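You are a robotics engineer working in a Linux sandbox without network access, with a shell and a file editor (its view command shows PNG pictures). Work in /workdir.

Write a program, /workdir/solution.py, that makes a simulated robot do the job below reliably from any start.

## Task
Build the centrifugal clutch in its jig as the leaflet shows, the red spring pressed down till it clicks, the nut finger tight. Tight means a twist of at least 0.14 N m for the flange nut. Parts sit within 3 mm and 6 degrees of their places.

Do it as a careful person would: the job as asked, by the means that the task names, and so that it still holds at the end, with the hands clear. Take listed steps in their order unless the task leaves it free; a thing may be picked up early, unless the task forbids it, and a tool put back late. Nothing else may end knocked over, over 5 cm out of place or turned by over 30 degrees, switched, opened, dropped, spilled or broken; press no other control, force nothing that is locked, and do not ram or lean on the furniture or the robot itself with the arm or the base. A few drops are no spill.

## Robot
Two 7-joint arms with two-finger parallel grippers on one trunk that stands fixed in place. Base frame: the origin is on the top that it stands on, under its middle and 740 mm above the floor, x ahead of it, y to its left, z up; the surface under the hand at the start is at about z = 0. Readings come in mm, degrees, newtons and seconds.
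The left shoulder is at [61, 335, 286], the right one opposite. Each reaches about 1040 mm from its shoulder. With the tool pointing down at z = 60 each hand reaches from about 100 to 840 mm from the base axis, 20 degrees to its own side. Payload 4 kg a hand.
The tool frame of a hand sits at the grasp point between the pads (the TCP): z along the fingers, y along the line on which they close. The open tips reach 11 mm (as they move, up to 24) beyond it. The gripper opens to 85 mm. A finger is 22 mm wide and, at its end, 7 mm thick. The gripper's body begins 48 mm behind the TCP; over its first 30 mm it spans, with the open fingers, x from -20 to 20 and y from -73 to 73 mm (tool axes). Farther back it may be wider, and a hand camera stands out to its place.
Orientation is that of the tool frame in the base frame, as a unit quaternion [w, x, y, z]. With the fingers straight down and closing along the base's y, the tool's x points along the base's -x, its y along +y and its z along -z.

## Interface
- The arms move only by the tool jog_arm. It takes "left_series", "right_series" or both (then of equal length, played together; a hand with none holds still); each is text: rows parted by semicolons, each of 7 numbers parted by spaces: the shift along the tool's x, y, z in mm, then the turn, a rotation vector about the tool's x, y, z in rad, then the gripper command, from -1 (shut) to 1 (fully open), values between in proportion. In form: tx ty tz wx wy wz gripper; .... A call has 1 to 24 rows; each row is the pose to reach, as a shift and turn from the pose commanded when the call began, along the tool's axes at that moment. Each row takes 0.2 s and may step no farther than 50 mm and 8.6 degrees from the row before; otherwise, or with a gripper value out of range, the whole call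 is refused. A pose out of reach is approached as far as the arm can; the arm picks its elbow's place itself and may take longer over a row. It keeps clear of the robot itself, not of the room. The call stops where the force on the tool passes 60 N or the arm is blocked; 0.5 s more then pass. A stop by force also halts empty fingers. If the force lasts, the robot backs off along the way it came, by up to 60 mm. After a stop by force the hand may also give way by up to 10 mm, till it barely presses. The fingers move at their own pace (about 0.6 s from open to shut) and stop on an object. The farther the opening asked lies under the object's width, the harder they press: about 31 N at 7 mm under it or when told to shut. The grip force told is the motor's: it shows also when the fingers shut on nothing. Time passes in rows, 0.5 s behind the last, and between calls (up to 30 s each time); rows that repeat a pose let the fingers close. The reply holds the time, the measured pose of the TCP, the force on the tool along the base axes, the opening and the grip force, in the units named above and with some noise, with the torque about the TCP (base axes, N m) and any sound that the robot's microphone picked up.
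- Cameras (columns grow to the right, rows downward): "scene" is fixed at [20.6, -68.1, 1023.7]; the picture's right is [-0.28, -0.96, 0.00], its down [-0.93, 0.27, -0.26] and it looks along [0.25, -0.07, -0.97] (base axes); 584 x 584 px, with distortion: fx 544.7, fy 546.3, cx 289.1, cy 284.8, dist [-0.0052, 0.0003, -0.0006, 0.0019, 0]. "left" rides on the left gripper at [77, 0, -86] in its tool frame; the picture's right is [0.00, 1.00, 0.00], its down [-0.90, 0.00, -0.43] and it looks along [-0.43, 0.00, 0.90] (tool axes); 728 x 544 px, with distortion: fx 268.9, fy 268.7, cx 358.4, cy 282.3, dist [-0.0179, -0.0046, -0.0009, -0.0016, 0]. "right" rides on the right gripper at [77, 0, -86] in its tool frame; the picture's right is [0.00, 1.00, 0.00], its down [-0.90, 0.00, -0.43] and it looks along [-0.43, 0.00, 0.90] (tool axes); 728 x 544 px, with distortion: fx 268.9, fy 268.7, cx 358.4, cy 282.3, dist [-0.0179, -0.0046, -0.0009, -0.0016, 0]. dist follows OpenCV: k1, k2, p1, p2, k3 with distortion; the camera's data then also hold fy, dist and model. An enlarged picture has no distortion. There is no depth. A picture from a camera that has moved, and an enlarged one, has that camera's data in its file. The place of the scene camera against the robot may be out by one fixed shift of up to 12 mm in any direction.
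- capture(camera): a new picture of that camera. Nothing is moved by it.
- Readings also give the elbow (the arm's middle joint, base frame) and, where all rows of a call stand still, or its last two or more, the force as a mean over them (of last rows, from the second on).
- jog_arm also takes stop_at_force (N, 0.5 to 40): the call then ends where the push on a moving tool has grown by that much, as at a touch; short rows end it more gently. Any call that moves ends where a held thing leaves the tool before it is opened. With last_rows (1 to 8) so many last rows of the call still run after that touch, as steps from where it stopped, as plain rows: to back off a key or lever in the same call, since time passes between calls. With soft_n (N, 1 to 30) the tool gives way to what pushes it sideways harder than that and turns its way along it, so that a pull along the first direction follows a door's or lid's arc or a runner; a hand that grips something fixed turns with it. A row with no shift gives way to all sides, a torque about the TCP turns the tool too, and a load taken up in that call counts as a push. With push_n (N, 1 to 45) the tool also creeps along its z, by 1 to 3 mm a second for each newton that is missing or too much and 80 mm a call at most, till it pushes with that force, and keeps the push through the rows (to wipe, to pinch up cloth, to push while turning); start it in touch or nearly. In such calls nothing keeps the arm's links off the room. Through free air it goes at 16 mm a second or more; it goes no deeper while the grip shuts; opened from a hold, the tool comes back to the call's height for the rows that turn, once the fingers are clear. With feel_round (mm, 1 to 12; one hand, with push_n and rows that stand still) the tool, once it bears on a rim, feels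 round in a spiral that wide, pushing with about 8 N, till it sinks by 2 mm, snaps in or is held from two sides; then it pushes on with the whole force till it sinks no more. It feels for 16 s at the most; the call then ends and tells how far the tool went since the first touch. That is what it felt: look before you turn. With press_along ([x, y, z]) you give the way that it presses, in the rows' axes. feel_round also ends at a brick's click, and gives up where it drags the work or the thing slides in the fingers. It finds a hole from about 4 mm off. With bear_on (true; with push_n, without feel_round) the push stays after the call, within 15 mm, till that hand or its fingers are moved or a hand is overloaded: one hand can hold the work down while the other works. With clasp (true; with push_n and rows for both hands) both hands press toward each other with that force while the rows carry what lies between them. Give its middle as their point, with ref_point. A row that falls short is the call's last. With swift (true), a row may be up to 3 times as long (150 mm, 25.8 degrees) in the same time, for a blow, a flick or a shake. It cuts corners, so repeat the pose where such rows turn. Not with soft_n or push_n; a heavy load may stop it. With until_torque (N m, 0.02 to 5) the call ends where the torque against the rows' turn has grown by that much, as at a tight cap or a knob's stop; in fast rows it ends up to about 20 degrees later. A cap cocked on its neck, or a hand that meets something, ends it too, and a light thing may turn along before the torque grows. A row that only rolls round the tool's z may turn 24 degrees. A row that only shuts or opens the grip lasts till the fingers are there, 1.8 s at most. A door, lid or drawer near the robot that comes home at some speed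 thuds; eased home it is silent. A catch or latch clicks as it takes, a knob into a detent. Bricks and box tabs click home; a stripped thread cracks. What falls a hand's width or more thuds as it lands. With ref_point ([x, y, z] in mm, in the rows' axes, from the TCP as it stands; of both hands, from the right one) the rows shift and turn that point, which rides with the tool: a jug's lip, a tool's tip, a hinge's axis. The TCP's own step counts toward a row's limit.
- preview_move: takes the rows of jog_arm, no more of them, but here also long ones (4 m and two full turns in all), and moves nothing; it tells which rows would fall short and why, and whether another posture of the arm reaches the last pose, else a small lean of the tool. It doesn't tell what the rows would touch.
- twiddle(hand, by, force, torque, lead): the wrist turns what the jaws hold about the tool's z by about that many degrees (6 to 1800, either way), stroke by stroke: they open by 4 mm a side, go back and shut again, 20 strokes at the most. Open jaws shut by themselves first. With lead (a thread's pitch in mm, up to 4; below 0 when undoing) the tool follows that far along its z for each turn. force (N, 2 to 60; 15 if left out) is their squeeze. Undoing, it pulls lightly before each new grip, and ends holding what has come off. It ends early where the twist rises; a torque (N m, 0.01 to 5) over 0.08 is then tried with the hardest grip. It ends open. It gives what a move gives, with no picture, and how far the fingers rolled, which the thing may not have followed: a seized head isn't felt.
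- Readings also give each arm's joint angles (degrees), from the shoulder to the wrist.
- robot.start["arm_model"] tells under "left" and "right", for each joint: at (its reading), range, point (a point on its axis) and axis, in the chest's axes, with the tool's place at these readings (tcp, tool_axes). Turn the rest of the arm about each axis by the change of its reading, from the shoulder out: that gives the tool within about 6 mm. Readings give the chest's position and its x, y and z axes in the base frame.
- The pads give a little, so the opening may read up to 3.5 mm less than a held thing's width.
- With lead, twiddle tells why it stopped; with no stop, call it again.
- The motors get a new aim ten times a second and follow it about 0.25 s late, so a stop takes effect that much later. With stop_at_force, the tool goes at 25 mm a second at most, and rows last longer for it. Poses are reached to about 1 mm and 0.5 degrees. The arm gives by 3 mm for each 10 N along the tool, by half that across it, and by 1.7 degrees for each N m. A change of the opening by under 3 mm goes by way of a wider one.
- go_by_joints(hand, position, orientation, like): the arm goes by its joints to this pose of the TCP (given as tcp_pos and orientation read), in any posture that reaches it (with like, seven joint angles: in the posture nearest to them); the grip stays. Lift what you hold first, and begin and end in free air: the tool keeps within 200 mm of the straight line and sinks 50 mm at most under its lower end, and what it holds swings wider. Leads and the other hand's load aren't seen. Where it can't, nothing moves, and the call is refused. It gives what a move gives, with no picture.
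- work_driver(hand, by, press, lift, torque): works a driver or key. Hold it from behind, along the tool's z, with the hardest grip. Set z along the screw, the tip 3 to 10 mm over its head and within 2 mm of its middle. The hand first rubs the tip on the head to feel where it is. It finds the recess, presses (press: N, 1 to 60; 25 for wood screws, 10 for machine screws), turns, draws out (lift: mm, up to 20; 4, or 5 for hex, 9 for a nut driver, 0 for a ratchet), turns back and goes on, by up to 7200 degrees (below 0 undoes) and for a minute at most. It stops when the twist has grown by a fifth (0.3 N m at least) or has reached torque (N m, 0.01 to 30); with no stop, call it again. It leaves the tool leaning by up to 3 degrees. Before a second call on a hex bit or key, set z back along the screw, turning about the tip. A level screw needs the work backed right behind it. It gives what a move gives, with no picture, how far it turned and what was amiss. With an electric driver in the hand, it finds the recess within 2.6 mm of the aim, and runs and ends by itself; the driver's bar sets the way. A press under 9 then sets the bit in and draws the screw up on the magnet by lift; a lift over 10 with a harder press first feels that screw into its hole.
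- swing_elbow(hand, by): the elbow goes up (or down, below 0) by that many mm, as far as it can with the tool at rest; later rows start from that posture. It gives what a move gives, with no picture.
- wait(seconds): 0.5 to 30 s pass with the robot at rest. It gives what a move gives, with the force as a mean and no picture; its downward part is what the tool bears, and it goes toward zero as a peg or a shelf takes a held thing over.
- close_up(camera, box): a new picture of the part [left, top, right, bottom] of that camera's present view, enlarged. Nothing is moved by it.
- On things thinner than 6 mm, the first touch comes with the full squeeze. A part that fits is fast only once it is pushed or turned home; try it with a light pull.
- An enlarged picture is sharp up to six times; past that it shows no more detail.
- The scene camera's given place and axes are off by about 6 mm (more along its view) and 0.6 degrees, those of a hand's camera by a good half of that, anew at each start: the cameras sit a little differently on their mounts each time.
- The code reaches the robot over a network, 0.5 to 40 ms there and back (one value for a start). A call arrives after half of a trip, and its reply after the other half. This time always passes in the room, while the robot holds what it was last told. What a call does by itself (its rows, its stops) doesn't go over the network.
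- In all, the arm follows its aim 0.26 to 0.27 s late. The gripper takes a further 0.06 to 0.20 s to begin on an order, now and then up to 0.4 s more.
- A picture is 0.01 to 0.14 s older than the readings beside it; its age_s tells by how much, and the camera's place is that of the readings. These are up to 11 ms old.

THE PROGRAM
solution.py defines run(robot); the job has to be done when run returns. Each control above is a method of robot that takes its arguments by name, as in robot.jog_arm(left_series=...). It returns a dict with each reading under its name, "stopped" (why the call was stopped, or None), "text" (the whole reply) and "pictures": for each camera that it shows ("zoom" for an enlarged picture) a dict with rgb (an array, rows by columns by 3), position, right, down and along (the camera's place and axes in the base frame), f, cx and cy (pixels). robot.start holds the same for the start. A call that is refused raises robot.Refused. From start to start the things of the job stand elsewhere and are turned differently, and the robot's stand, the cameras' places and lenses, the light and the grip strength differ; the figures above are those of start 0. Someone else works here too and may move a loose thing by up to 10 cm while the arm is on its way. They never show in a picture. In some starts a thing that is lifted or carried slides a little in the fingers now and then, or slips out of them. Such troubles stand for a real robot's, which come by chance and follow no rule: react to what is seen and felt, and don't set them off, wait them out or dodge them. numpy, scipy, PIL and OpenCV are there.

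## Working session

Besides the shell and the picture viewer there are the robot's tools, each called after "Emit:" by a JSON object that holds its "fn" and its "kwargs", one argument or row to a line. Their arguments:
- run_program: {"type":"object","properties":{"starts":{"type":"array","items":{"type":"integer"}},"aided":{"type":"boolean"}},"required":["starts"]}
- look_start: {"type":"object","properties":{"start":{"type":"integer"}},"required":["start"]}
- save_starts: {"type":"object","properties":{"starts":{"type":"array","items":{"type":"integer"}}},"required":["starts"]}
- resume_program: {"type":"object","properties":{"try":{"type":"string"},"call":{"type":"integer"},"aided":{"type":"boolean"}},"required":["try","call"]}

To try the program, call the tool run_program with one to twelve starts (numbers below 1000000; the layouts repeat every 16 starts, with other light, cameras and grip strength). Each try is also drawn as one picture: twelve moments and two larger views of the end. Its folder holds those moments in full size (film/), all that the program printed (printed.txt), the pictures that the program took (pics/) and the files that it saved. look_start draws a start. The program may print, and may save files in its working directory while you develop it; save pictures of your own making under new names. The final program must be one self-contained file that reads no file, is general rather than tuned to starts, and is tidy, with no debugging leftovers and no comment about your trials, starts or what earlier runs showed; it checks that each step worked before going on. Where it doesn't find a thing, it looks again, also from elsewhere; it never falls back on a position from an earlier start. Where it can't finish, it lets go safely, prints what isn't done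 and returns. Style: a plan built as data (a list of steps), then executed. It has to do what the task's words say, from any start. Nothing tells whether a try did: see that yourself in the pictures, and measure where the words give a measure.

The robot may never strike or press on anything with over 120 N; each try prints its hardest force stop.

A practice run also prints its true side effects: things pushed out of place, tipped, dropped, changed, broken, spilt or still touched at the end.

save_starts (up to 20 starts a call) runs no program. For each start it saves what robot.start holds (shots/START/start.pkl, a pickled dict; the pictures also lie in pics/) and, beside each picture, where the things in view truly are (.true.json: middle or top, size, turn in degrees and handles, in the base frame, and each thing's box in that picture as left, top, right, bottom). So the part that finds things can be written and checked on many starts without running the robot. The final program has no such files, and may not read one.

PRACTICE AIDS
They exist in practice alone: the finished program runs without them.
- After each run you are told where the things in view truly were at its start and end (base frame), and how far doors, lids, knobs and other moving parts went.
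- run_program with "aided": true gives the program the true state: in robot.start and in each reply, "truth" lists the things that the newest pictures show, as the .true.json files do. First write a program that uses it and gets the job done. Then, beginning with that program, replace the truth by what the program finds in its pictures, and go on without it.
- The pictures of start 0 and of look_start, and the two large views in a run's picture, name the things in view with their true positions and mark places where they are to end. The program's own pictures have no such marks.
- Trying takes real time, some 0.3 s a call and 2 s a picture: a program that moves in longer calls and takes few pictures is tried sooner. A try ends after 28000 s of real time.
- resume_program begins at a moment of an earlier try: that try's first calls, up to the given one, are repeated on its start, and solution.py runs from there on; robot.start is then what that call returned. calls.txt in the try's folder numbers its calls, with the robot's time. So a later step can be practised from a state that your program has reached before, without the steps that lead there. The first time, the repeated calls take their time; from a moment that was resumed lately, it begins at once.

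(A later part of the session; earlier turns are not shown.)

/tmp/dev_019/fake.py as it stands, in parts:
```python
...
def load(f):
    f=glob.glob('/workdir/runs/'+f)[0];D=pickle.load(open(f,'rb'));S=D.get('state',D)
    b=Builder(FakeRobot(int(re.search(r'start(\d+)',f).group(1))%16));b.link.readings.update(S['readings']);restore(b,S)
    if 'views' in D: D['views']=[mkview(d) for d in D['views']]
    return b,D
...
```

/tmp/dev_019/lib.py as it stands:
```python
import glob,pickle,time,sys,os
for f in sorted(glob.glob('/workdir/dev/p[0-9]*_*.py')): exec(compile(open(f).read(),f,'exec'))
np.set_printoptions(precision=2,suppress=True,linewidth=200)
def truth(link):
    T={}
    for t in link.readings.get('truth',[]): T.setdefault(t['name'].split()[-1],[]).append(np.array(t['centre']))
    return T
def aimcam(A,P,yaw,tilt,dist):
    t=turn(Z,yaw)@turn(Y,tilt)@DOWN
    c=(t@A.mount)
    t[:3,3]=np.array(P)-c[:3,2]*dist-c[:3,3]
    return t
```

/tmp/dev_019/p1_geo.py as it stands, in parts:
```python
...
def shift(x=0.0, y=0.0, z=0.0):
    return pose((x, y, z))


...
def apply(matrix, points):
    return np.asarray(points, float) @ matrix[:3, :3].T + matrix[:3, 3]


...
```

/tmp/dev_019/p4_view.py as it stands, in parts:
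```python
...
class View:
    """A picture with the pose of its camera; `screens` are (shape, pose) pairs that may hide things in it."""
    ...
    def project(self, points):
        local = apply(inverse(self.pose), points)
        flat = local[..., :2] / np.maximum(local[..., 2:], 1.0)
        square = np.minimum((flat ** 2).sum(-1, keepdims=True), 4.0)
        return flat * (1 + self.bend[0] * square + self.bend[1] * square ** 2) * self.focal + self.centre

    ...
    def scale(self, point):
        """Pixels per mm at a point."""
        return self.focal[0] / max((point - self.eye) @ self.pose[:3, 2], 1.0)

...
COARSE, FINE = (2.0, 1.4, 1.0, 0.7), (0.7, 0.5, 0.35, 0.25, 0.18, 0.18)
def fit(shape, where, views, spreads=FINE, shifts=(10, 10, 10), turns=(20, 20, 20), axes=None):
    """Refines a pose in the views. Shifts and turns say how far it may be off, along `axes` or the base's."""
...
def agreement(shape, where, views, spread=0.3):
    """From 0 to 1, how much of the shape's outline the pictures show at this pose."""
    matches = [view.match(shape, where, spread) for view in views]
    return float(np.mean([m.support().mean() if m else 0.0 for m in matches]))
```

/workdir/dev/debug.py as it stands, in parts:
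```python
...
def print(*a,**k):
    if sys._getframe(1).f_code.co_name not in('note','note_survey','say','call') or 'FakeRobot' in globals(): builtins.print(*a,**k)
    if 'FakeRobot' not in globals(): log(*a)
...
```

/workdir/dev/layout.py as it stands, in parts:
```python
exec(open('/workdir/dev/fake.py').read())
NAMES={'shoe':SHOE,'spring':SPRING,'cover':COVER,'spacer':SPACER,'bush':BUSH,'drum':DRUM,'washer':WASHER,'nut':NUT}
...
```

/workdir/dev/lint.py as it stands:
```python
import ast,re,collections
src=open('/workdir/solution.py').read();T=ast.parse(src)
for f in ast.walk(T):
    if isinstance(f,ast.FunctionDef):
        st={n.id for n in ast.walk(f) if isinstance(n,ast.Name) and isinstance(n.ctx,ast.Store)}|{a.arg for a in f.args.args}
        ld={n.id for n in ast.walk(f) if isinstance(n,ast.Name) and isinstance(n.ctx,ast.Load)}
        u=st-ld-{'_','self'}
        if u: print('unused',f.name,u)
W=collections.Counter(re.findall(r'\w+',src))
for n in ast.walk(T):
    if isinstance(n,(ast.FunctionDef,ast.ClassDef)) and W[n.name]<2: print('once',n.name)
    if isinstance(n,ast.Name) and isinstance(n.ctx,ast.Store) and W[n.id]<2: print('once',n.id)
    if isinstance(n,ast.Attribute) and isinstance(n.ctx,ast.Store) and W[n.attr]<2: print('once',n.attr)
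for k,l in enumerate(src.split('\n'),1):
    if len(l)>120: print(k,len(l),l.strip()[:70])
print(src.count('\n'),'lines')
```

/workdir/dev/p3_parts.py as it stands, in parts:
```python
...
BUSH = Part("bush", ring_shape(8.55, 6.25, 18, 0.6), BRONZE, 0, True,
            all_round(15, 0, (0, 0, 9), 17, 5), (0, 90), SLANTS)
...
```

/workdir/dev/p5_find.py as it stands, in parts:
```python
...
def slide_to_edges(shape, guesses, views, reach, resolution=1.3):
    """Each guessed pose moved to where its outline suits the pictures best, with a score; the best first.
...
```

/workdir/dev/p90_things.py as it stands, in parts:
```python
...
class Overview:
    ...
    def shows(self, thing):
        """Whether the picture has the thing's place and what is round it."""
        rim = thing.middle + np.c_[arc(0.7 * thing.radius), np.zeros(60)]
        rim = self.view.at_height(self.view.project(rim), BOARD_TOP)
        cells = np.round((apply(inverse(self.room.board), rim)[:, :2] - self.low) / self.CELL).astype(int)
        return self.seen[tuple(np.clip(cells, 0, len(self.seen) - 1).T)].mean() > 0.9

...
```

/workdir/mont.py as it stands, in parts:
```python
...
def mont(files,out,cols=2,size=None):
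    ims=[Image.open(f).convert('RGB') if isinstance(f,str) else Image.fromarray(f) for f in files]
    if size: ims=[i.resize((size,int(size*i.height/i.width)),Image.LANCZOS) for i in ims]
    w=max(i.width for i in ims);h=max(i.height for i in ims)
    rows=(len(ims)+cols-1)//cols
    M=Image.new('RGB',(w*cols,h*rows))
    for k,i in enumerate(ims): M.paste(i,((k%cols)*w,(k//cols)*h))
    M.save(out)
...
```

Emit:
{"fn": "run_program", "kwargs": {
  "starts": [67,68,74,72,76,70,82,64,69,73,78,79]
}}

```text
start 67: the program ran to its end; ended at 893 s after 543 calls; force stops 0; side effects: none; picture: runs/028_start67/film.png
truly, at the start (base frame, mm): clutch shoe middle [207.0, -91.0, 22.0], turned 4.0 degrees; clutch shoe middle [473.0, 141.0, 22.0], turned 131.0 degrees; clutch shoe middle [402.0, -151.0, 8.0], turned 36.0 degrees; three-cornered shoe cover middle [230.0, -23.0, 24.0], turned 0.0 degrees; drum spacer middle [522.0, 10.0, 18.0], turned -42.0 degrees; bronze bush middle [518.0, 50.0, 23.0], turned -85.0 degrees; sprocket drum middle [658.0, 88.0, 36.0], turned 36.0 degrees; drum washer middle [680.0, -40.0, 24.0], turned 0.0 degrees; red garter spring middle [230.0, 75.0, 26.0], turned 0.0 degrees; flange nut middle [739.0, -82.0, 20.0], turned 40.0 degrees; clutch leaflet middle [441.0, 308.0, 133.0], turned -1.0 degrees; clutch back plate middle [450.0, 20.0, 63.0], turned 0.0 degrees; clutch board middle [450.0, 30.0, 14.0], turned 0.0 degrees
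truly, at the end (base frame, mm): clutch shoe middle [436.0, 35.0, 61.0], turned 91.0 degrees; clutch shoe middle [443.0, 0.0, 61.0], turned -149.0 degrees; clutch shoe middle [470.0, 24.0, 61.0], turned -29.0 degrees; three-cornered shoe cover middle [450.0, 26.0, 70.0], turned 0.0 degrees; drum spacer middle [449.0, 20.0, 76.0], turned 70.0 degrees; bronze bush middle [450.0, 20.0, 89.0], turned 9.0 degrees; sprocket drum middle [449.0, 20.0, 75.0], turned 30.0 degrees; drum washer middle [450.0, 20.0, 99.0], turned -9.0 degrees; red garter spring middle [450.0, 20.0, 66.0], turned 34.0 degrees; flange nut middle [450.0, 20.0, 106.0], turned 118.0 degrees; clutch leaflet middle [441.0, 308.0, 133.0], turned -1.0 degrees; clutch back plate middle [450.0, 20.0, 63.0], turned 0.0 degrees
Done: first shoe.
Done: second shoe.
Done: third shoe.
Done: red spring.
Done: cover.
Done: spacer.
Done: bush.
Done: drum.
Done: washer.
Done: flange nut.

start 68: the program ran to its end; ended at 862 s after 511 calls; force stops 0; side effects: none; picture: runs/028_start68/film.png
truly, at the start (base frame, mm): clutch shoe middle [333.0, 143.0, 22.0], turned -102.0 degrees; clutch shoe middle [432.0, -134.0, 16.0], turned -83.0 degrees; clutch shoe middle [556.0, -56.0, 22.0], turned 28.0 degrees; three-cornered shoe cover middle [230.0, -23.0, 24.0], turned 0.0 degrees; drum spacer middle [330.0, 49.0, 18.0], turned -89.0 degrees; bronze bush middle [545.0, 28.0, 23.0], turned 148.0 degrees; sprocket drum middle [700.0, -141.0, 31.0], turned -34.0 degrees; drum washer middle [680.0, -40.0, 24.0], turned 0.0 degrees; red garter spring middle [230.0, 75.0, 26.0], turned 0.0 degrees; flange nut middle [590.0, 124.0, 20.0], turned 34.0 degrees; clutch leaflet middle [508.0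, 295.0, 133.0], turned 0.0 degrees; clutch back plate middle [450.0, 20.0, 63.0], turned 0.0 degrees; clutch board middle [450.0, 30.0, 14.0], turned 0.0 degrees
truly, at the end (base frame, mm): clutch shoe middle [436.0, 36.0, 61.0], turned 90.0 degrees; clutch shoe middle [444.0, 0.0, 61.0], turned -149.0 degrees; clutch shoe middle [471.0, 24.0, 61.0], turned -29.0 degrees; three-cornered shoe cover middle [450.0, 27.0, 70.0], turned 0.0 degrees; drum spacer middle [451.0, 20.0, 76.0], turned -97.0 degrees; bronze bush middle [451.0, 20.0, 89.0], turned 146.0 degrees; sprocket drum middle [451.0, 20.0, 75.0], turned -30.0 degrees; drum washer middle [450.0, 20.0, 99.0], turned 3.0 degrees; red garter spring middle [450.0, 20.0, 66.0], turned -1.0 degrees; flange nut middle [450.0, 20.0, 106.0], turned -138.0 degrees; clutch leaflet middle [508.0, 295.0, 133.0], turned 0.0 degrees; clutch back plate middle [450.0, 20.0, 63.0], turned 0.0 degrees
Done: first shoe.
Done: second shoe.
Done: third shoe.
Done: red spring.
Done: cover.
Done: spacer.
Done: bush.
Done: drum.
Done: washer.
Done: flange nut.

start 74: the program ran to its end; ended at 981 s after 589 calls; force stops 0; side effects: none; picture: runs/028_start74/film.png
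truly, at the start (base frame, mm): clutch shoe middle [354.0, 153.0, 22.0], turned 58.0 degrees; clutch shoe middle [582.0, 175.0, 22.0], turned -93.0 degrees; clutch shoe middle [490.0, 129.0, 22.0], turned 115.0 degrees; three-cornered shoe cover middle [230.0, -23.0, 24.0], turned 0.0 degrees; drum spacer middle [427.0, -152.0, 4.0], turned 79.0 degrees; bronze bush middle [748.0, -82.0, 23.0], turned -51.0 degrees; sprocket drum middle [593.0, 52.0, 36.0], turned -128.0 degrees; drum washer middle [680.0, -40.0, 24.0], turned 0.0 degrees; red garter spring middle [230.0, 75.0, 26.0], turned 0.0 degrees; flange nut middle [767.0, 64.0, 20.0], turned -45.0 degrees; clutch leaflet middle [450.0, 310.0, 133.0], turned 0.0 degrees; clutch back plate middle [450.0, 20.0, 63.0], turned 0.0 degrees; clutch board middle [450.0, 30.0, 14.0], turned 0.0 degrees
truly, at the end (base frame, mm): clutch shoe middle [436.0, 36.0, 61.0], turned 90.0 degrees; clutch shoe middle [443.0, 0.0, 61.0], turned -150.0 degrees; clutch shoe middle [470.0, 24.0, 61.0], turned -31.0 degrees; three-cornered shoe cover middle [450.0, 27.0, 70.0], turned -1.0 degrees; drum spacer middle [450.0, 20.0, 76.0], turned 46.0 degrees; sprocket drum middle [451.0, 20.0, 75.0], turned -135.0 degrees; drum washer middle [450.0, 20.0, 99.0], turned -10.0 degrees; red garter spring middle [450.0, 20.0, 66.0], turned 14.0 degrees; flange nut middle [450.0, 20.0, 106.0], turned 91.0 degrees; clutch leaflet middle [450.0, 310.0, 133.0], turned 0.0 degrees; clutch back plate middle [450.0, 20.0, 63.0], turned -1.0 degrees
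first shoe: the left arm was stopped on its way: stopped in row 1 (left hand): the held thing left the tool; the commanded pose is now the measured one.
Done: first shoe.
Done: second shoe.
Done: third shoe.
Done: red spring.
Done: cover.
Done: spacer.
Done: bush.
Done: drum.
Done: washer.
Done: flange nut.

start 72: the program ran to its end; ended at 1062 s after 551 calls; force stops 0; side effects: none; picture: runs/028_start72/film.png
truly, at the start (base frame, mm): clutch shoe middle [102.0, 4.0, 8.0], turned 33.0 degrees; clutch shoe middle [150.0, -129.0, 22.0], turned -14.0 degrees; clutch shoe middle [155.0, 139.0, 22.0], turned -9.0 degrees; three-cornered shoe cover middle [227.0, 170.0, 24.0], turned -90.0 degrees; drum spacer middle [110.0, -218.0, 4.0], turned -105.0 degrees; bronze bush middle [196.0, -328.0, 23.0], turned -75.0 degrees; sprocket drum middle [394.0, -148.0, 36.0], turned 76.0 degrees; drum washer middle [210.0, -280.0, 24.0], turned -90.0 degrees; red garter spring middle [325.0, 170.0, 26.0], turned -90.0 degrees; flange nut middle [202.0, -400.0, 6.0], turned -53.0 degrees; clutch leaflet middle [563.0, -72.0, 133.0], turned -91.0 degrees; clutch back plate middle [270.0, -50.0, 63.0], turned -90.0 degrees; clutch board middle [280.0, -50.0, 14.0], turned -90.0 degrees
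truly, at the end (base frame, mm): clutch shoe middle [286.0, -36.0, 61.0], turned -1.0 degrees; clutch shoe middle [250.0, -42.0, 61.0], turned 120.0 degrees; clutch shoe middle [274.0, -70.0, 61.0], turned -121.0 degrees; three-cornered shoe cover middle [277.0, -50.0, 70.0], turned -91.0 degrees; sprocket drum middle [271.0, -49.0, 75.0], turned 74.0 degrees; drum washer middle [270.0, -49.0, 99.0], turned -85.0 degrees; red garter spring middle [270.0, -50.0, 66.0], turned -136.0 degrees; flange nut middle [270.0, -50.0, 106.0], turned 120.0 degrees
Done: first shoe.
Done: second shoe.
Done: third shoe.
Done: red spring.
Done: cover.
Done: spacer.
Done: bush.
Done: drum.
Done: washer.
flange nut: the fingers met something beside the nut.
flange nut: the fingers met something beside the nut.
Done: flange nut.

start 76: the program ran to its end; ended at 1348 s after 596 calls; force stops 0; side effects: none; picture: runs/028_start76/film.png
truly, at the start (base frame, mm): clutch shoe middle [163.0, -130.0, 15.0], turned 83.0 degrees; clutch shoe middle [404.0, -183.0, 22.0], turned 54.0 degrees; clutch shoe middle [460.0, 27.0, 22.0], turned -78.0 degrees; three-cornered shoe cover middle [277.0, 70.0, 24.0], turned -90.0 degrees; drum spacer middle [152.0, -316.0, 4.0], turned 8.0 degrees; bronze bush middle [170.0, -216.0, 9.0], turned -178.0 degrees; sprocket drum middle [445.0, -375.0, 36.0], turned 95.0 degrees; drum washer middle [260.0, -380.0, 24.0], turned -90.0 degrees; red garter spring middle [375.0, 70.0, 26.0], turned -90.0 degrees; flange nut middle [371.0, -424.0, 20.0], turned 125.0 degrees; clutch leaflet middle [609.0, -175.0, 133.0], turned -88.0 degrees; clutch back plate middle [320.0, -150.0, 63.0], turned -90.0 degrees; clutch board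 middle [330.0, -150.0, 14.0], turned -90.0 degrees
truly, at the end (base frame, mm): clutch shoe middle [336.0, -137.0, 61.0], turned -1.0 degrees; clutch shoe middle [300.0, -143.0, 61.0], turned 120.0 degrees; clutch shoe middle [324.0, -170.0, 61.0], turned -120.0 degrees; three-cornered shoe cover middle [327.0, -151.0, 70.0], turned -92.0 degrees; sprocket drum middle [320.0, -150.0, 75.0], turned 89.0 degrees; drum washer middle [320.0, -150.0, 99.0], turned -59.0 degrees; red garter spring middle [320.0, -150.0, 66.0], turned -43.0 degrees; flange nut middle [320.0, -150.0, 106.0], turned -177.0 degrees; clutch back plate middle [320.0, -150.0, 63.0], turned -91.0 degrees
truly, parts that move: service kit box left lid wing turns from 90 (shut) to 0 (open) degrees: 0 at the start, 0 to 0 on the way, 0 at the end; service kit box lid flap turns from 90 (shut) to 0 (open) degrees: 0 at the start, 0 to 0 on the way, 0 at the end; service kit box lid turns from 90 (shut) to 0 (open) degrees: -0 at the start, -0 to -0 on the way, -0 at the end; service kit box left back ear turns from 90 (shut) to 0 (open) degrees: 0 at the start, 0 to 0 on the way, 0 at the end
first shoe: the right arm was stopped on its way: stopped in row 8 (right hand): the held thing left the tool; the commanded pose is now the measured one.
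first shoe: the shoe is not in the fingers.
first shoe: the shoe is no longer where it was.
Done: first shoe.
Done: second shoe.
Done: third shoe.
Done: red spring.
Done: cover.
Done: spacer.
Done: bush.
Done: drum.
Done: washer.
Done: flange nut.

start 70: the program ran to its end; ended at 940 s after 486 calls; force stops 0; side effects: none; picture: runs/028_start70/film.png
truly, at the start (base frame, mm): clutch shoe middle [447.0, 202.0, 22.0], turned 135.0 degrees; clutch shoe middle [453.0, -95.0, 22.0], turned -32.0 degrees; clutch shoe middle [273.0, -169.0, 22.0], turned 24.0 degrees; three-cornered shoe cover middle [277.0, 170.0, 24.0], turned -90.0 degrees; drum spacer middle [474.0, 89.0, 18.0], turned 106.0 degrees; bronze bush middle [407.0, -3.0, 23.0], turned 176.0 degrees; sprocket drum middle [151.0, -206.0, 30.0], turned -174.0 degrees; drum washer middle [260.0, -280.0, 24.0], turned -90.0 degrees; red garter spring middle [375.0, 170.0, 26.0], turned -90.0 degrees; flange nut middle [228.0, -114.0, 20.0], turned -87.0 degrees; clutch leaflet middle [609.0, -64.0, 133.0], turned -88.0 degrees; clutch back plate middle [320.0, -50.0, 63.0], turned -90.0 degrees; clutch board middle [330.0, -50.0, 14.0], turned -90.0 degrees
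truly, at the end (base frame, mm): clutch shoe middle [325.0, -71.0, 61.0], turned -119.0 degrees; clutch shoe middle [336.0, -36.0, 61.0], turned 2.0 degrees; clutch shoe middle [301.0, -44.0, 61.0], turned 121.0 degrees; three-cornered shoe cover middle [328.0, -50.0, 70.0], turned -89.0 degrees; drum spacer middle [321.0, -50.0, 76.0], turned 108.0 degrees; bronze bush middle [320.0, -50.0, 89.0], turned 174.0 degrees; sprocket drum middle [320.0, -50.0, 75.0], turned -119.0 degrees; drum washer middle [321.0, -50.0, 99.0], turned -81.0 degrees; red garter spring middle [320.0, -50.0, 66.0], turned -151.0 degrees; flange nut middle [320.0, -50.0, 106.0], turned -47.0 degrees
Done: first shoe.
second shoe: the shoe is not in the fingers.
Done: second shoe.
Done: third shoe.
Done: red spring.
Done: cover.
Done: spacer.
Done: bush.
Done: drum.
Done: washer.
Done: flange nut.

start 82: the program ran to its end; ended at 1107 s after 566 calls; force stops 0; side effects: none; picture: runs/028_start82/film.png
truly, at the start (base frame, mm): clutch shoe middle [241.0, 306.0, 22.0], turned -75.0 degrees; clutch shoe middle [117.0, 136.0, 15.0], turned 141.0 degrees; clutch shoe middle [234.0, 100.0, 22.0], turned 126.0 degrees; three-cornered shoe cover middle [227.0, 220.0, 24.0], turned -90.0 degrees; drum spacer middle [339.0, -220.0, 18.0], turned 177.0 degrees; bronze bush middle [136.0, 82.0, 23.0], turned 139.0 degrees; sprocket drum middle [101.0, -158.0, 30.0], turned 35.0 degrees; drum washer middle [210.0, -230.0, 24.0], turned -90.0 degrees; red garter spring middle [325.0, 220.0, 26.0], turned -90.0 degrees; flange nut middle [454.0, -108.0, 9.0], turned -33.0 degrees; clutch leaflet middle [560.0, 0.0, 133.0], turned -90.0 degrees; clutch back plate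 middle [270.0, 0.0, 63.0], turned -90.0 degrees; clutch board middle [280.0, 0.0, 14.0], turned -90.0 degrees
truly, at the end (base frame, mm): clutch shoe middle [275.0, -20.0, 61.0], turned -118.0 degrees; clutch shoe middle [285.0, 15.0, 61.0], turned 2.0 degrees; clutch shoe middle [250.0, 6.0, 61.0], turned 122.0 degrees; three-cornered shoe cover middle [276.0, 0.0, 70.0], turned -89.0 degrees; drum spacer middle [270.0, 0.0, 76.0], turned 164.0 degrees; sprocket drum middle [270.0, 0.0, 75.0], turned 31.0 degrees; drum washer middle [270.0, 1.0, 99.0], turned -80.0 degrees; red garter spring middle [270.0, 0.0, 66.0], turned -94.0 degrees; flange nut middle [270.0, 0.0, 106.0], turned 118.0 degrees
Done: first shoe.
Done: second shoe.
Done: third shoe.
Done: red spring.
Done: cover.
Done: spacer.
Done: bush.
Done: drum.
Done: washer.
Done: flange nut.

start 64: the program ran to its end; ended at 1036 s after 513 calls; force stops 0; side effects: none; picture: runs/028_start64/film.png
truly, at the start (base frame, mm): clutch shoe middle [104.0, 10.0, 8.0], turned 152.0 degrees; clutch shoe middle [136.0, -154.0, 22.0], turned -44.0 degrees; clutch shoe middle [332.0, 61.0, 22.0], turned -126.0 degrees; three-cornered shoe cover middle [227.0, 170.0, 24.0], turned -90.0 degrees; drum spacer middle [450.0, 10.0, 4.0], turned -53.0 degrees; bronze bush middle [238.0, -159.0, 23.0], turned -20.0 degrees; sprocket drum middle [190.0, -385.0, 32.0], turned -136.0 degrees; drum washer middle [210.0, -280.0, 24.0], turned -90.0 degrees; red garter spring middle [325.0, 170.0, 26.0], turned -90.0 degrees; flange nut middle [168.0, -235.0, 20.0], turned 97.0 degrees; clutch leaflet middle [560.0, -50.0, 133.0], turned -90.0 degrees; clutch back plate middle [270.0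, -50.0, 63.0], turned -90.0 degrees; clutch board middle [280.0, -50.0, 14.0], turned -90.0 degrees
truly, at the end (base frame, mm): clutch shoe middle [250.0, -43.0, 61.0], turned 119.0 degrees; clutch shoe middle [274.0, -70.0, 61.0], turned -120.0 degrees; clutch shoe middle [286.0, -36.0, 61.0], turned -1.0 degrees; three-cornered shoe cover middle [277.0, -50.0, 70.0], turned -91.0 degrees; drum spacer middle [270.0, -50.0, 76.0], turned -79.0 degrees; bronze bush middle [270.0, -50.0, 89.0], turned -13.0 degrees; sprocket drum middle [270.0, -50.0, 75.0], turned -91.0 degrees; drum washer middle [270.0, -50.0, 99.0], turned -87.0 degrees; red garter spring middle [270.0, -50.0, 66.0], turned -68.0 degrees; flange nut middle [270.0, -50.0, 106.0], turned 179.0 degrees
Done: first shoe.
Done: second shoe.
third shoe: the left arm was stopped on its way: stopped in row 16 (left hand): the held thing left the tool; the commanded pose is now the measured one.
third shoe: the shoe is no longer where it was.
Done: third shoe.
red spring: the left arm was stopped on its way: stopped in row 12 (left hand): the held thing left the tool; the commanded pose is now the measured one.
red spring: it isn't home yet.
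Done: red spring.
Done: cover.
Done: spacer.
Done: bush.
Done: drum.
Done: washer.
Done: flange nut.

start 69: the program ran to its end; ended at 921 s after 475 calls; force stops 0; side effects: none; picture: runs/028_start69/film.png
truly, at the start (base frame, mm): clutch shoe middle [96.0, 2.0, 8.0], turned 38.0 degrees; clutch shoe middle [306.0, 297.0, 22.0], turned -70.0 degrees; clutch shoe middle [263.0, -141.0, 22.0], turned -78.0 degrees; three-cornered shoe cover middle [227.0, 220.0, 24.0], turned -90.0 degrees; drum spacer middle [341.0, 5.0, 18.0], turned -86.0 degrees; bronze bush middle [333.0, -307.0, 23.0], turned -74.0 degrees; sprocket drum middle [392.0, -181.0, 36.0], turned 102.0 degrees; drum washer middle [210.0, -230.0, 24.0], turned -90.0 degrees; red garter spring middle [325.0, 220.0, 26.0], turned -90.0 degrees; flange nut middle [403.0, -66.0, 20.0], turned 23.0 degrees; clutch leaflet middle [557.0, -7.0, 133.0], turned -89.0 degrees; clutch back plate middle [270.0, 0.0, 63.0], turned -90.0 degrees; clutch board middle [280.0, 0.0, 14.0], turned -90.0 degrees
truly, at the end (base frame, mm): clutch shoe middle [286.0, 14.0, 61.0], turned 2.0 degrees; clutch shoe middle [274.0, -20.0, 61.0], turned -118.0 degrees; clutch shoe middle [250.0, 6.0, 61.0], turned 122.0 degrees; three-cornered shoe cover middle [277.0, 1.0, 70.0], turned -89.0 degrees; drum spacer middle [270.0, 0.0, 76.0], turned 44.0 degrees; bronze bush middle [270.0, 0.0, 89.0], turned -78.0 degrees; sprocket drum middle [269.0, 0.0, 75.0], turned 106.0 degrees; drum washer middle [270.0, 0.0, 99.0], turned -77.0 degrees; red garter spring middle [270.0, 0.0, 66.0], turned -135.0 degrees; flange nut middle [270.0, 0.0, 106.0], turned 58.0 degrees
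Done: first shoe.
Done: second shoe.
Done: third shoe.
Done: red spring.
Done: cover.
Done: spacer.
Done: bush.
Done: drum.
Done: washer.
Done: flange nut.

start 73: the program ran to its end; ended at 1003 s after 510 calls; force stops 0; side effects: none; picture: runs/028_start73/film.png
truly, at the start (base frame, mm): clutch shoe middle [113.0, -19.0, 14.0], turned 129.0 degrees; clutch shoe middle [107.0, -161.0, 16.0], turned 56.0 degrees; clutch shoe middle [347.0, -95.0, 22.0], turned -55.0 degrees; three-cornered shoe cover middle [227.0, 120.0, 24.0], turned -90.0 degrees; drum spacer middle [417.0, -52.0, 18.0], turned 14.0 degrees; bronze bush middle [288.0, -313.0, 23.0], turned 92.0 degrees; sprocket drum middle [401.0, 37.0, 36.0], turned 7.0 degrees; drum washer middle [210.0, -330.0, 24.0], turned -90.0 degrees; red garter spring middle [325.0, 120.0, 26.0], turned -90.0 degrees; flange nut middle [245.0, -391.0, 20.0], turned -136.0 degrees; clutch leaflet middle [565.0, -125.0, 133.0], turned -90.0 degrees; clutch back plate middle [270.0, -100.0, 63.0], turned -90.0 degrees; clutch board middle [280.0, -100.0, 14.0], turned -90.0 degrees
truly, at the end (base frame, mm): clutch shoe middle [274.0, -121.0, 61.0], turned -122.0 degrees; clutch shoe middle [251.0, -93.0, 61.0], turned 119.0 degrees; clutch shoe middle [286.0, -86.0, 61.0], turned -1.0 degrees; three-cornered shoe cover middle [276.0, -100.0, 70.0], turned -91.0 degrees; drum spacer middle [270.0, -100.0, 76.0], turned 0.0 degrees; bronze bush middle [270.0, -100.0, 89.0], turned 101.0 degrees; sprocket drum middle [269.0, -100.0, 75.0], turned 13.0 degrees; drum washer middle [269.0, -100.0, 99.0], turned -84.0 degrees; red garter spring middle [270.0, -100.0, 66.0], turned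 -138.0 degrees; flange nut middle [270.0, -100.0, 106.0], turned 3.0 degrees
Done: first shoe.
Done: second shoe.
Done: third shoe.
Done: red spring.
Done: cover.
Done: spacer.
Done: bush.
Done: drum.
Done: washer.
Done: flange nut.

start 78: the program ran to its end; ended at 922 s after 426 calls; force stops 0; side effects: none; picture: runs/028_start78/film.png
truly, at the start (base frame, mm): clutch shoe middle [197.0, -124.0, 22.0], turned -176.0 degrees; clutch shoe middle [421.0, 103.0, 22.0], turned -71.0 degrees; clutch shoe middle [116.0, 20.0, 15.0], turned -8.0 degrees; three-cornered shoe cover middle [227.0, 120.0, 24.0], turned -90.0 degrees; drum spacer middle [375.0, -375.0, 18.0], turned 179.0 degrees; bronze bush middle [389.0, -307.0, 23.0], turned -85.0 degrees; sprocket drum middle [286.0, -243.0, 36.0], turned -116.0 degrees; drum washer middle [210.0, -330.0, 24.0], turned -90.0 degrees; red garter spring middle [325.0, 120.0, 26.0], turned -90.0 degrees; flange nut middle [411.0, -212.0, 20.0], turned 177.0 degrees; clutch leaflet middle [564.0, -13.0, 133.0], turned -90.0 degrees; clutch back plate middle [270.0, -100.0, 63.0], turned -90.0 degrees; clutch board middle [280.0, -100.0, 14.0], turned -90.0 degrees
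truly, at the end (base frame, mm): clutch shoe middle [250.0, -93.0, 61.0], turned 120.0 degrees; clutch shoe middle [274.0, -120.0, 61.0], turned -120.0 degrees; clutch shoe middle [286.0, -86.0, 61.0], turned 1.0 degrees; three-cornered shoe cover middle [277.0, -99.0, 70.0], turned -90.0 degrees; drum spacer middle [270.0, -100.0, 76.0], turned -178.0 degrees; bronze bush middle [270.0, -100.0, 89.0], turned -87.0 degrees; sprocket drum middle [270.0, -100.0, 75.0], turned -105.0 degrees; drum washer middle [271.0, -100.0, 99.0], turned -86.0 degrees; red garter spring middle [270.0, -100.0, 66.0], turned -137.0 degrees; flange nut middle [270.0, -100.0, 106.0], turned -137.0 degrees
Done: first shoe.
Done: second shoe.
Done: third shoe.
Done: red spring.
Done: cover.
Done: spacer.
Done: bush.
Done: drum.
Done: washer.
Done: flange nut.

start 79: the program ran to its end; ended at 904 s after 463 calls; force stops 0; side effects: none; picture: runs/028_start79/film.png
truly, at the start (base frame, mm): clutch shoe middle [449.0, 126.0, 22.0], turned 76.0 degrees; clutch shoe middle [241.0, -139.0, 22.0], turned 127.0 degrees; clutch shoe middle [357.0, 151.0, 22.0], turned 104.0 degrees; three-cornered shoe cover middle [277.0, 70.0, 24.0], turned -90.0 degrees; drum spacer middle [198.0, 42.0, 18.0], turned -157.0 degrees; bronze bush middle [281.0, -255.0, 23.0], turned -147.0 degrees; sprocket drum middle [443.0, -327.0, 36.0], turned 28.0 degrees; drum washer middle [260.0, -380.0, 24.0], turned -90.0 degrees; red garter spring middle [375.0, 70.0, 26.0], turned -90.0 degrees; flange nut middle [454.0, -208.0, 20.0], turned -112.0 degrees; clutch back plate middle [320.0, -150.0, 63.0], turned -90.0 degrees; clutch leaflet middle [610.0, -150.0, 133.0],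 turned -90.0 degrees; clutch board middle [330.0, -150.0, 14.0], turned -90.0 degrees
truly, at the end (base frame, mm): clutch shoe middle [300.0, -143.0, 61.0], turned 120.0 degrees; clutch shoe middle [336.0, -136.0, 61.0], turned 1.0 degrees; clutch shoe middle [324.0, -171.0, 61.0], turned -121.0 degrees; three-cornered shoe cover middle [327.0, -150.0, 70.0], turned -91.0 degrees; drum spacer middle [320.0, -150.0, 76.0], turned -169.0 degrees; bronze bush middle [320.0, -150.0, 89.0], turned -152.0 degrees; sprocket drum middle [320.0, -150.0, 75.0], turned 29.0 degrees; drum washer middle [320.0, -150.0, 99.0], turned -61.0 degrees; red garter spring middle [320.0, -150.0, 66.0], turned -43.0 degrees; flange nut middle [320.0, -150.0, 106.0], turned -78.0 degrees; clutch back plate middle [320.0, -150.0, 63.0], turned -90.0 degrees
Done: first shoe.
Done: second shoe.
Done: third shoe.
red spring: the left arm was stopped on its way: stopped in row 14 (left hand): the held thing left the tool; the commanded pose is now the measured one.
red spring: it isn't home yet.
Done: red spring.
Done: cover.
spacer: the spacer is no longer where it was.
Done: spacer.
Done: bush.
Done: drum.
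Done: washer.
Done: flange nut.
```

```bash
cd /workdir; md5sum solution.py final_candidate_1.py runs/028_start67/solution.py; python3 dev/lint.py; for s in 74 72 76 82; do echo $s $(ls runs/028_start$s/pics/*zoom.png | wc -l) $(ls runs/028_start$s/film); done; cat mont.py; grep -il "press\|blocked" runs/028_start*/printed.txt
```

```text
2c2e43f0282da086aa33948ca3524e60  solution.py
2c2e43f0282da086aa33948ca3524e60  final_candidate_1.py
2c2e43f0282da086aa33948ca3524e60  runs/028_start67/solution.py
2148 lines
74 87 00_0s.png 01_42s.png 02_64s.png 03_97s.png 04_136s.png 05_201s.png 06_296s.png 07_369s.png 08_528s.png 09_724s.png 10_849s.png 11_981s.png
72 99 00_0s.png 01_38s.png 02_63s.png 03_129s.png 04_182s.png 05_260s.png 06_324s.png 07_452s.png 08_629s.png 09_819s.png 10_928s.png 11_1062s.png
76 116 00_0s.png 01_51s.png 02_78s.png 03_148s.png 04_184s.png 05_297s.png 06_394s.png 07_557s.png 08_692s.png 09_967s.png 10_1134s.png 11_1348s.png
82 99 00_0s.png 01_41s.png 02_67s.png 03_131s.png 04_196s.png 05_247s.png 06_353s.png 07_438s.png 08_609s.png 09_839s.png 10_969s.png 11_1107s.png
import sys
from PIL import Image
def mont(files,out,cols=2,size=None):
    ims=[Image.open(f).convert('RGB') if isinstance(f,str) else Image.fromarray(f) for f in files]
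    if size: ims=[i.resize((size,int(size*i.height/i.width)),Image.LANCZOS) for i in ims]
    w=max(i.width for i in ims);h=max(i.height for i in ims)
    rows=(len(ims)+cols-1)//cols
    M=Image.new('RGB',(w*cols,h*rows))
    for k,i in enumerate(ims): M.paste(i,((k%cols)*w,(k//cols)*h))
    M.save(out)
if __name__=='__main__':
    mont(sys.argv[4:],sys.argv[1],int(sys.argv[2]),int(sys.argv[3]) or None)
```

View /workdir/runs/028_start72/film.png

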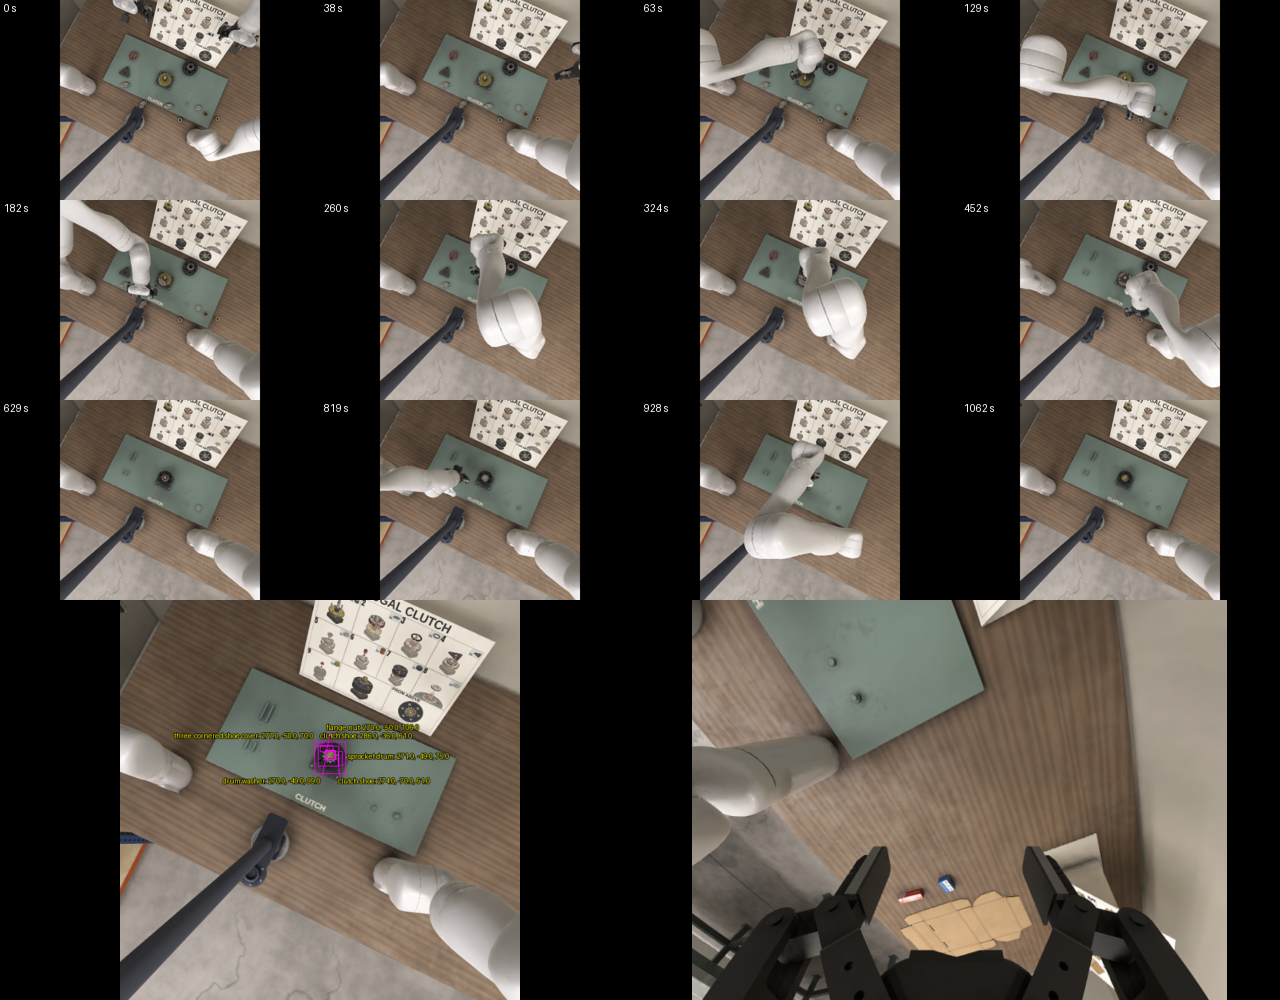

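```bash
cd /workdir; cat > /tmp/h.py <<'E'
exec(open('/workdir/dev/fake.py').read())
from PIL import Image
JIG={74:(450,20),72:(270,-50),76:(320,-150),82:(270,0)}
out=[]
for s,xy in JIG.items():
    best=[]
    for f in sorted(glob.glob(f'/workdir/runs/028_start{s}/pics/*_zoom.png'))[-45:]:
        d=json.load(open(f[:-4]+'.json'));d['rgb']=np.array(Image.open(f).convert('RGB'));v=View(d)
        seat=shift(*xy,14+65.5)
        if not v.shows(v.project(apply(seat,BUSH.shape.middle)),60): continue
        w=slide_to_edges(BUSH.shape,[seat],[v],6)
        if not w: continue
        w=fit(BUSH.shape,w[0][1],[v],COARSE[1:]+FINE,(2,2,0.3),(2,2,2))
        best.append((agreement(BUSH.shape,w,[v]),f,v,w))
    best.sort(key=lambda b:-b[0])
    print(s,[(round(b[0],2),b[1][-12:]) for b in best[:4]])
    for sc,f,v,w in best[:2]:
        x,y=v.project(apply(w,BUSH.shape.middle)).astype(int);h=int(34*v.scale(w[:3,3]))
        im=cv2.resize(cv2.getRectSubPix(v.rgb,(2*h,2*h),(float(x),float(y))),(320,320))
        cv2.putText(im,f'{s} {f[-12:-9]}',(5,20),0,0.7,(255,255,0),2);out.append(im)
mont(out,'/tmp/bush.png',4)
ends=[]
for d in sorted(glob.glob('/workdir/runs/028_start*')):
    im=cv2.resize(np.array(Image.open(sorted(glob.glob(d+'/pics/*_zoom.png'))[-1]).convert('RGB')),(320,240))
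    cv2.putText(im,d[-2:],(5,20),0,0.7,(255,255,0),2);ends.append(im)
mont(ends,'/tmp/ends.png',4)
E
python3 /tmp/h.py
```

```text
74 [(0.8, '497_zoom.png'), (0.74, '531_zoom.png'), (0.59, '501_zoom.png'), (0.42, '553_zoom.png')]
72 [(0.77, '389_zoom.png'), (0.74, '424_zoom.png'), (0.6, '392_zoom.png'), (0.49, '427_zoom.png')]
76 [(0.7, '572_zoom.png'), (0.69, '536_zoom.png'), (0.5, '539_zoom.png'), (0.46, '594_zoom.png')]
82 [(0.72, '379_zoom.png'), (0.64, '443_zoom.png'), (0.5, '382_zoom.png'), (0.37, '446_zoom.png')]
```

View /tmp/bush.png

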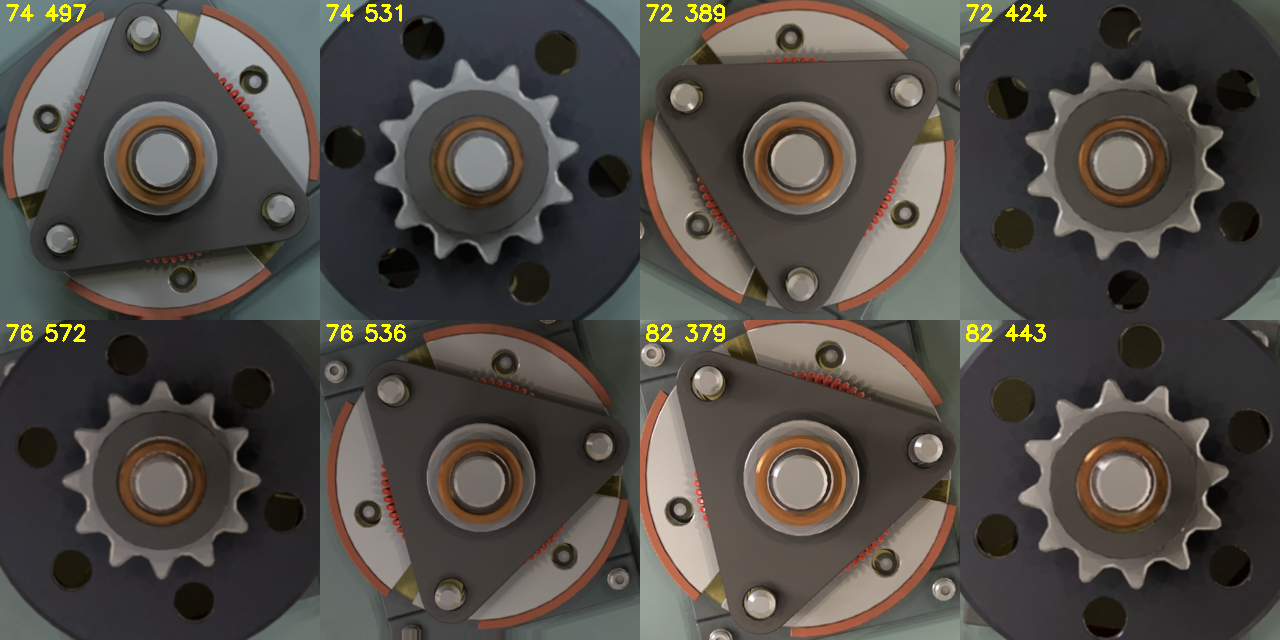

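View /tmp/ends.png

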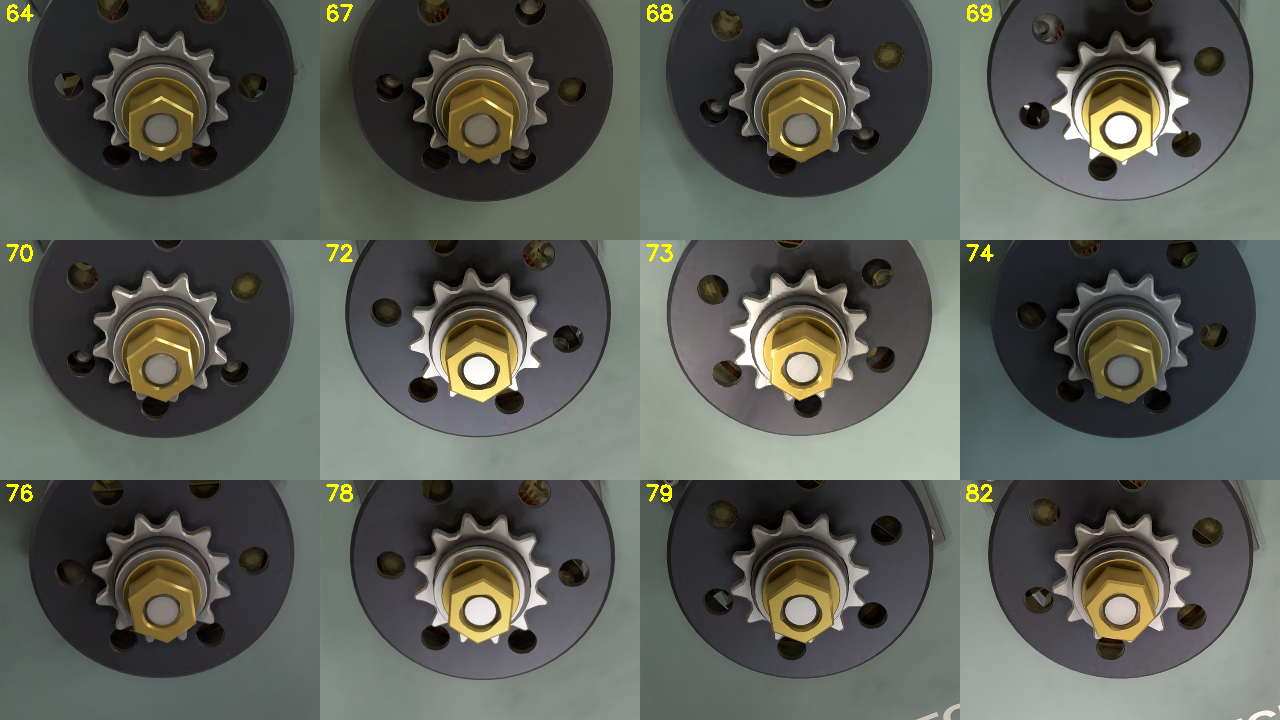

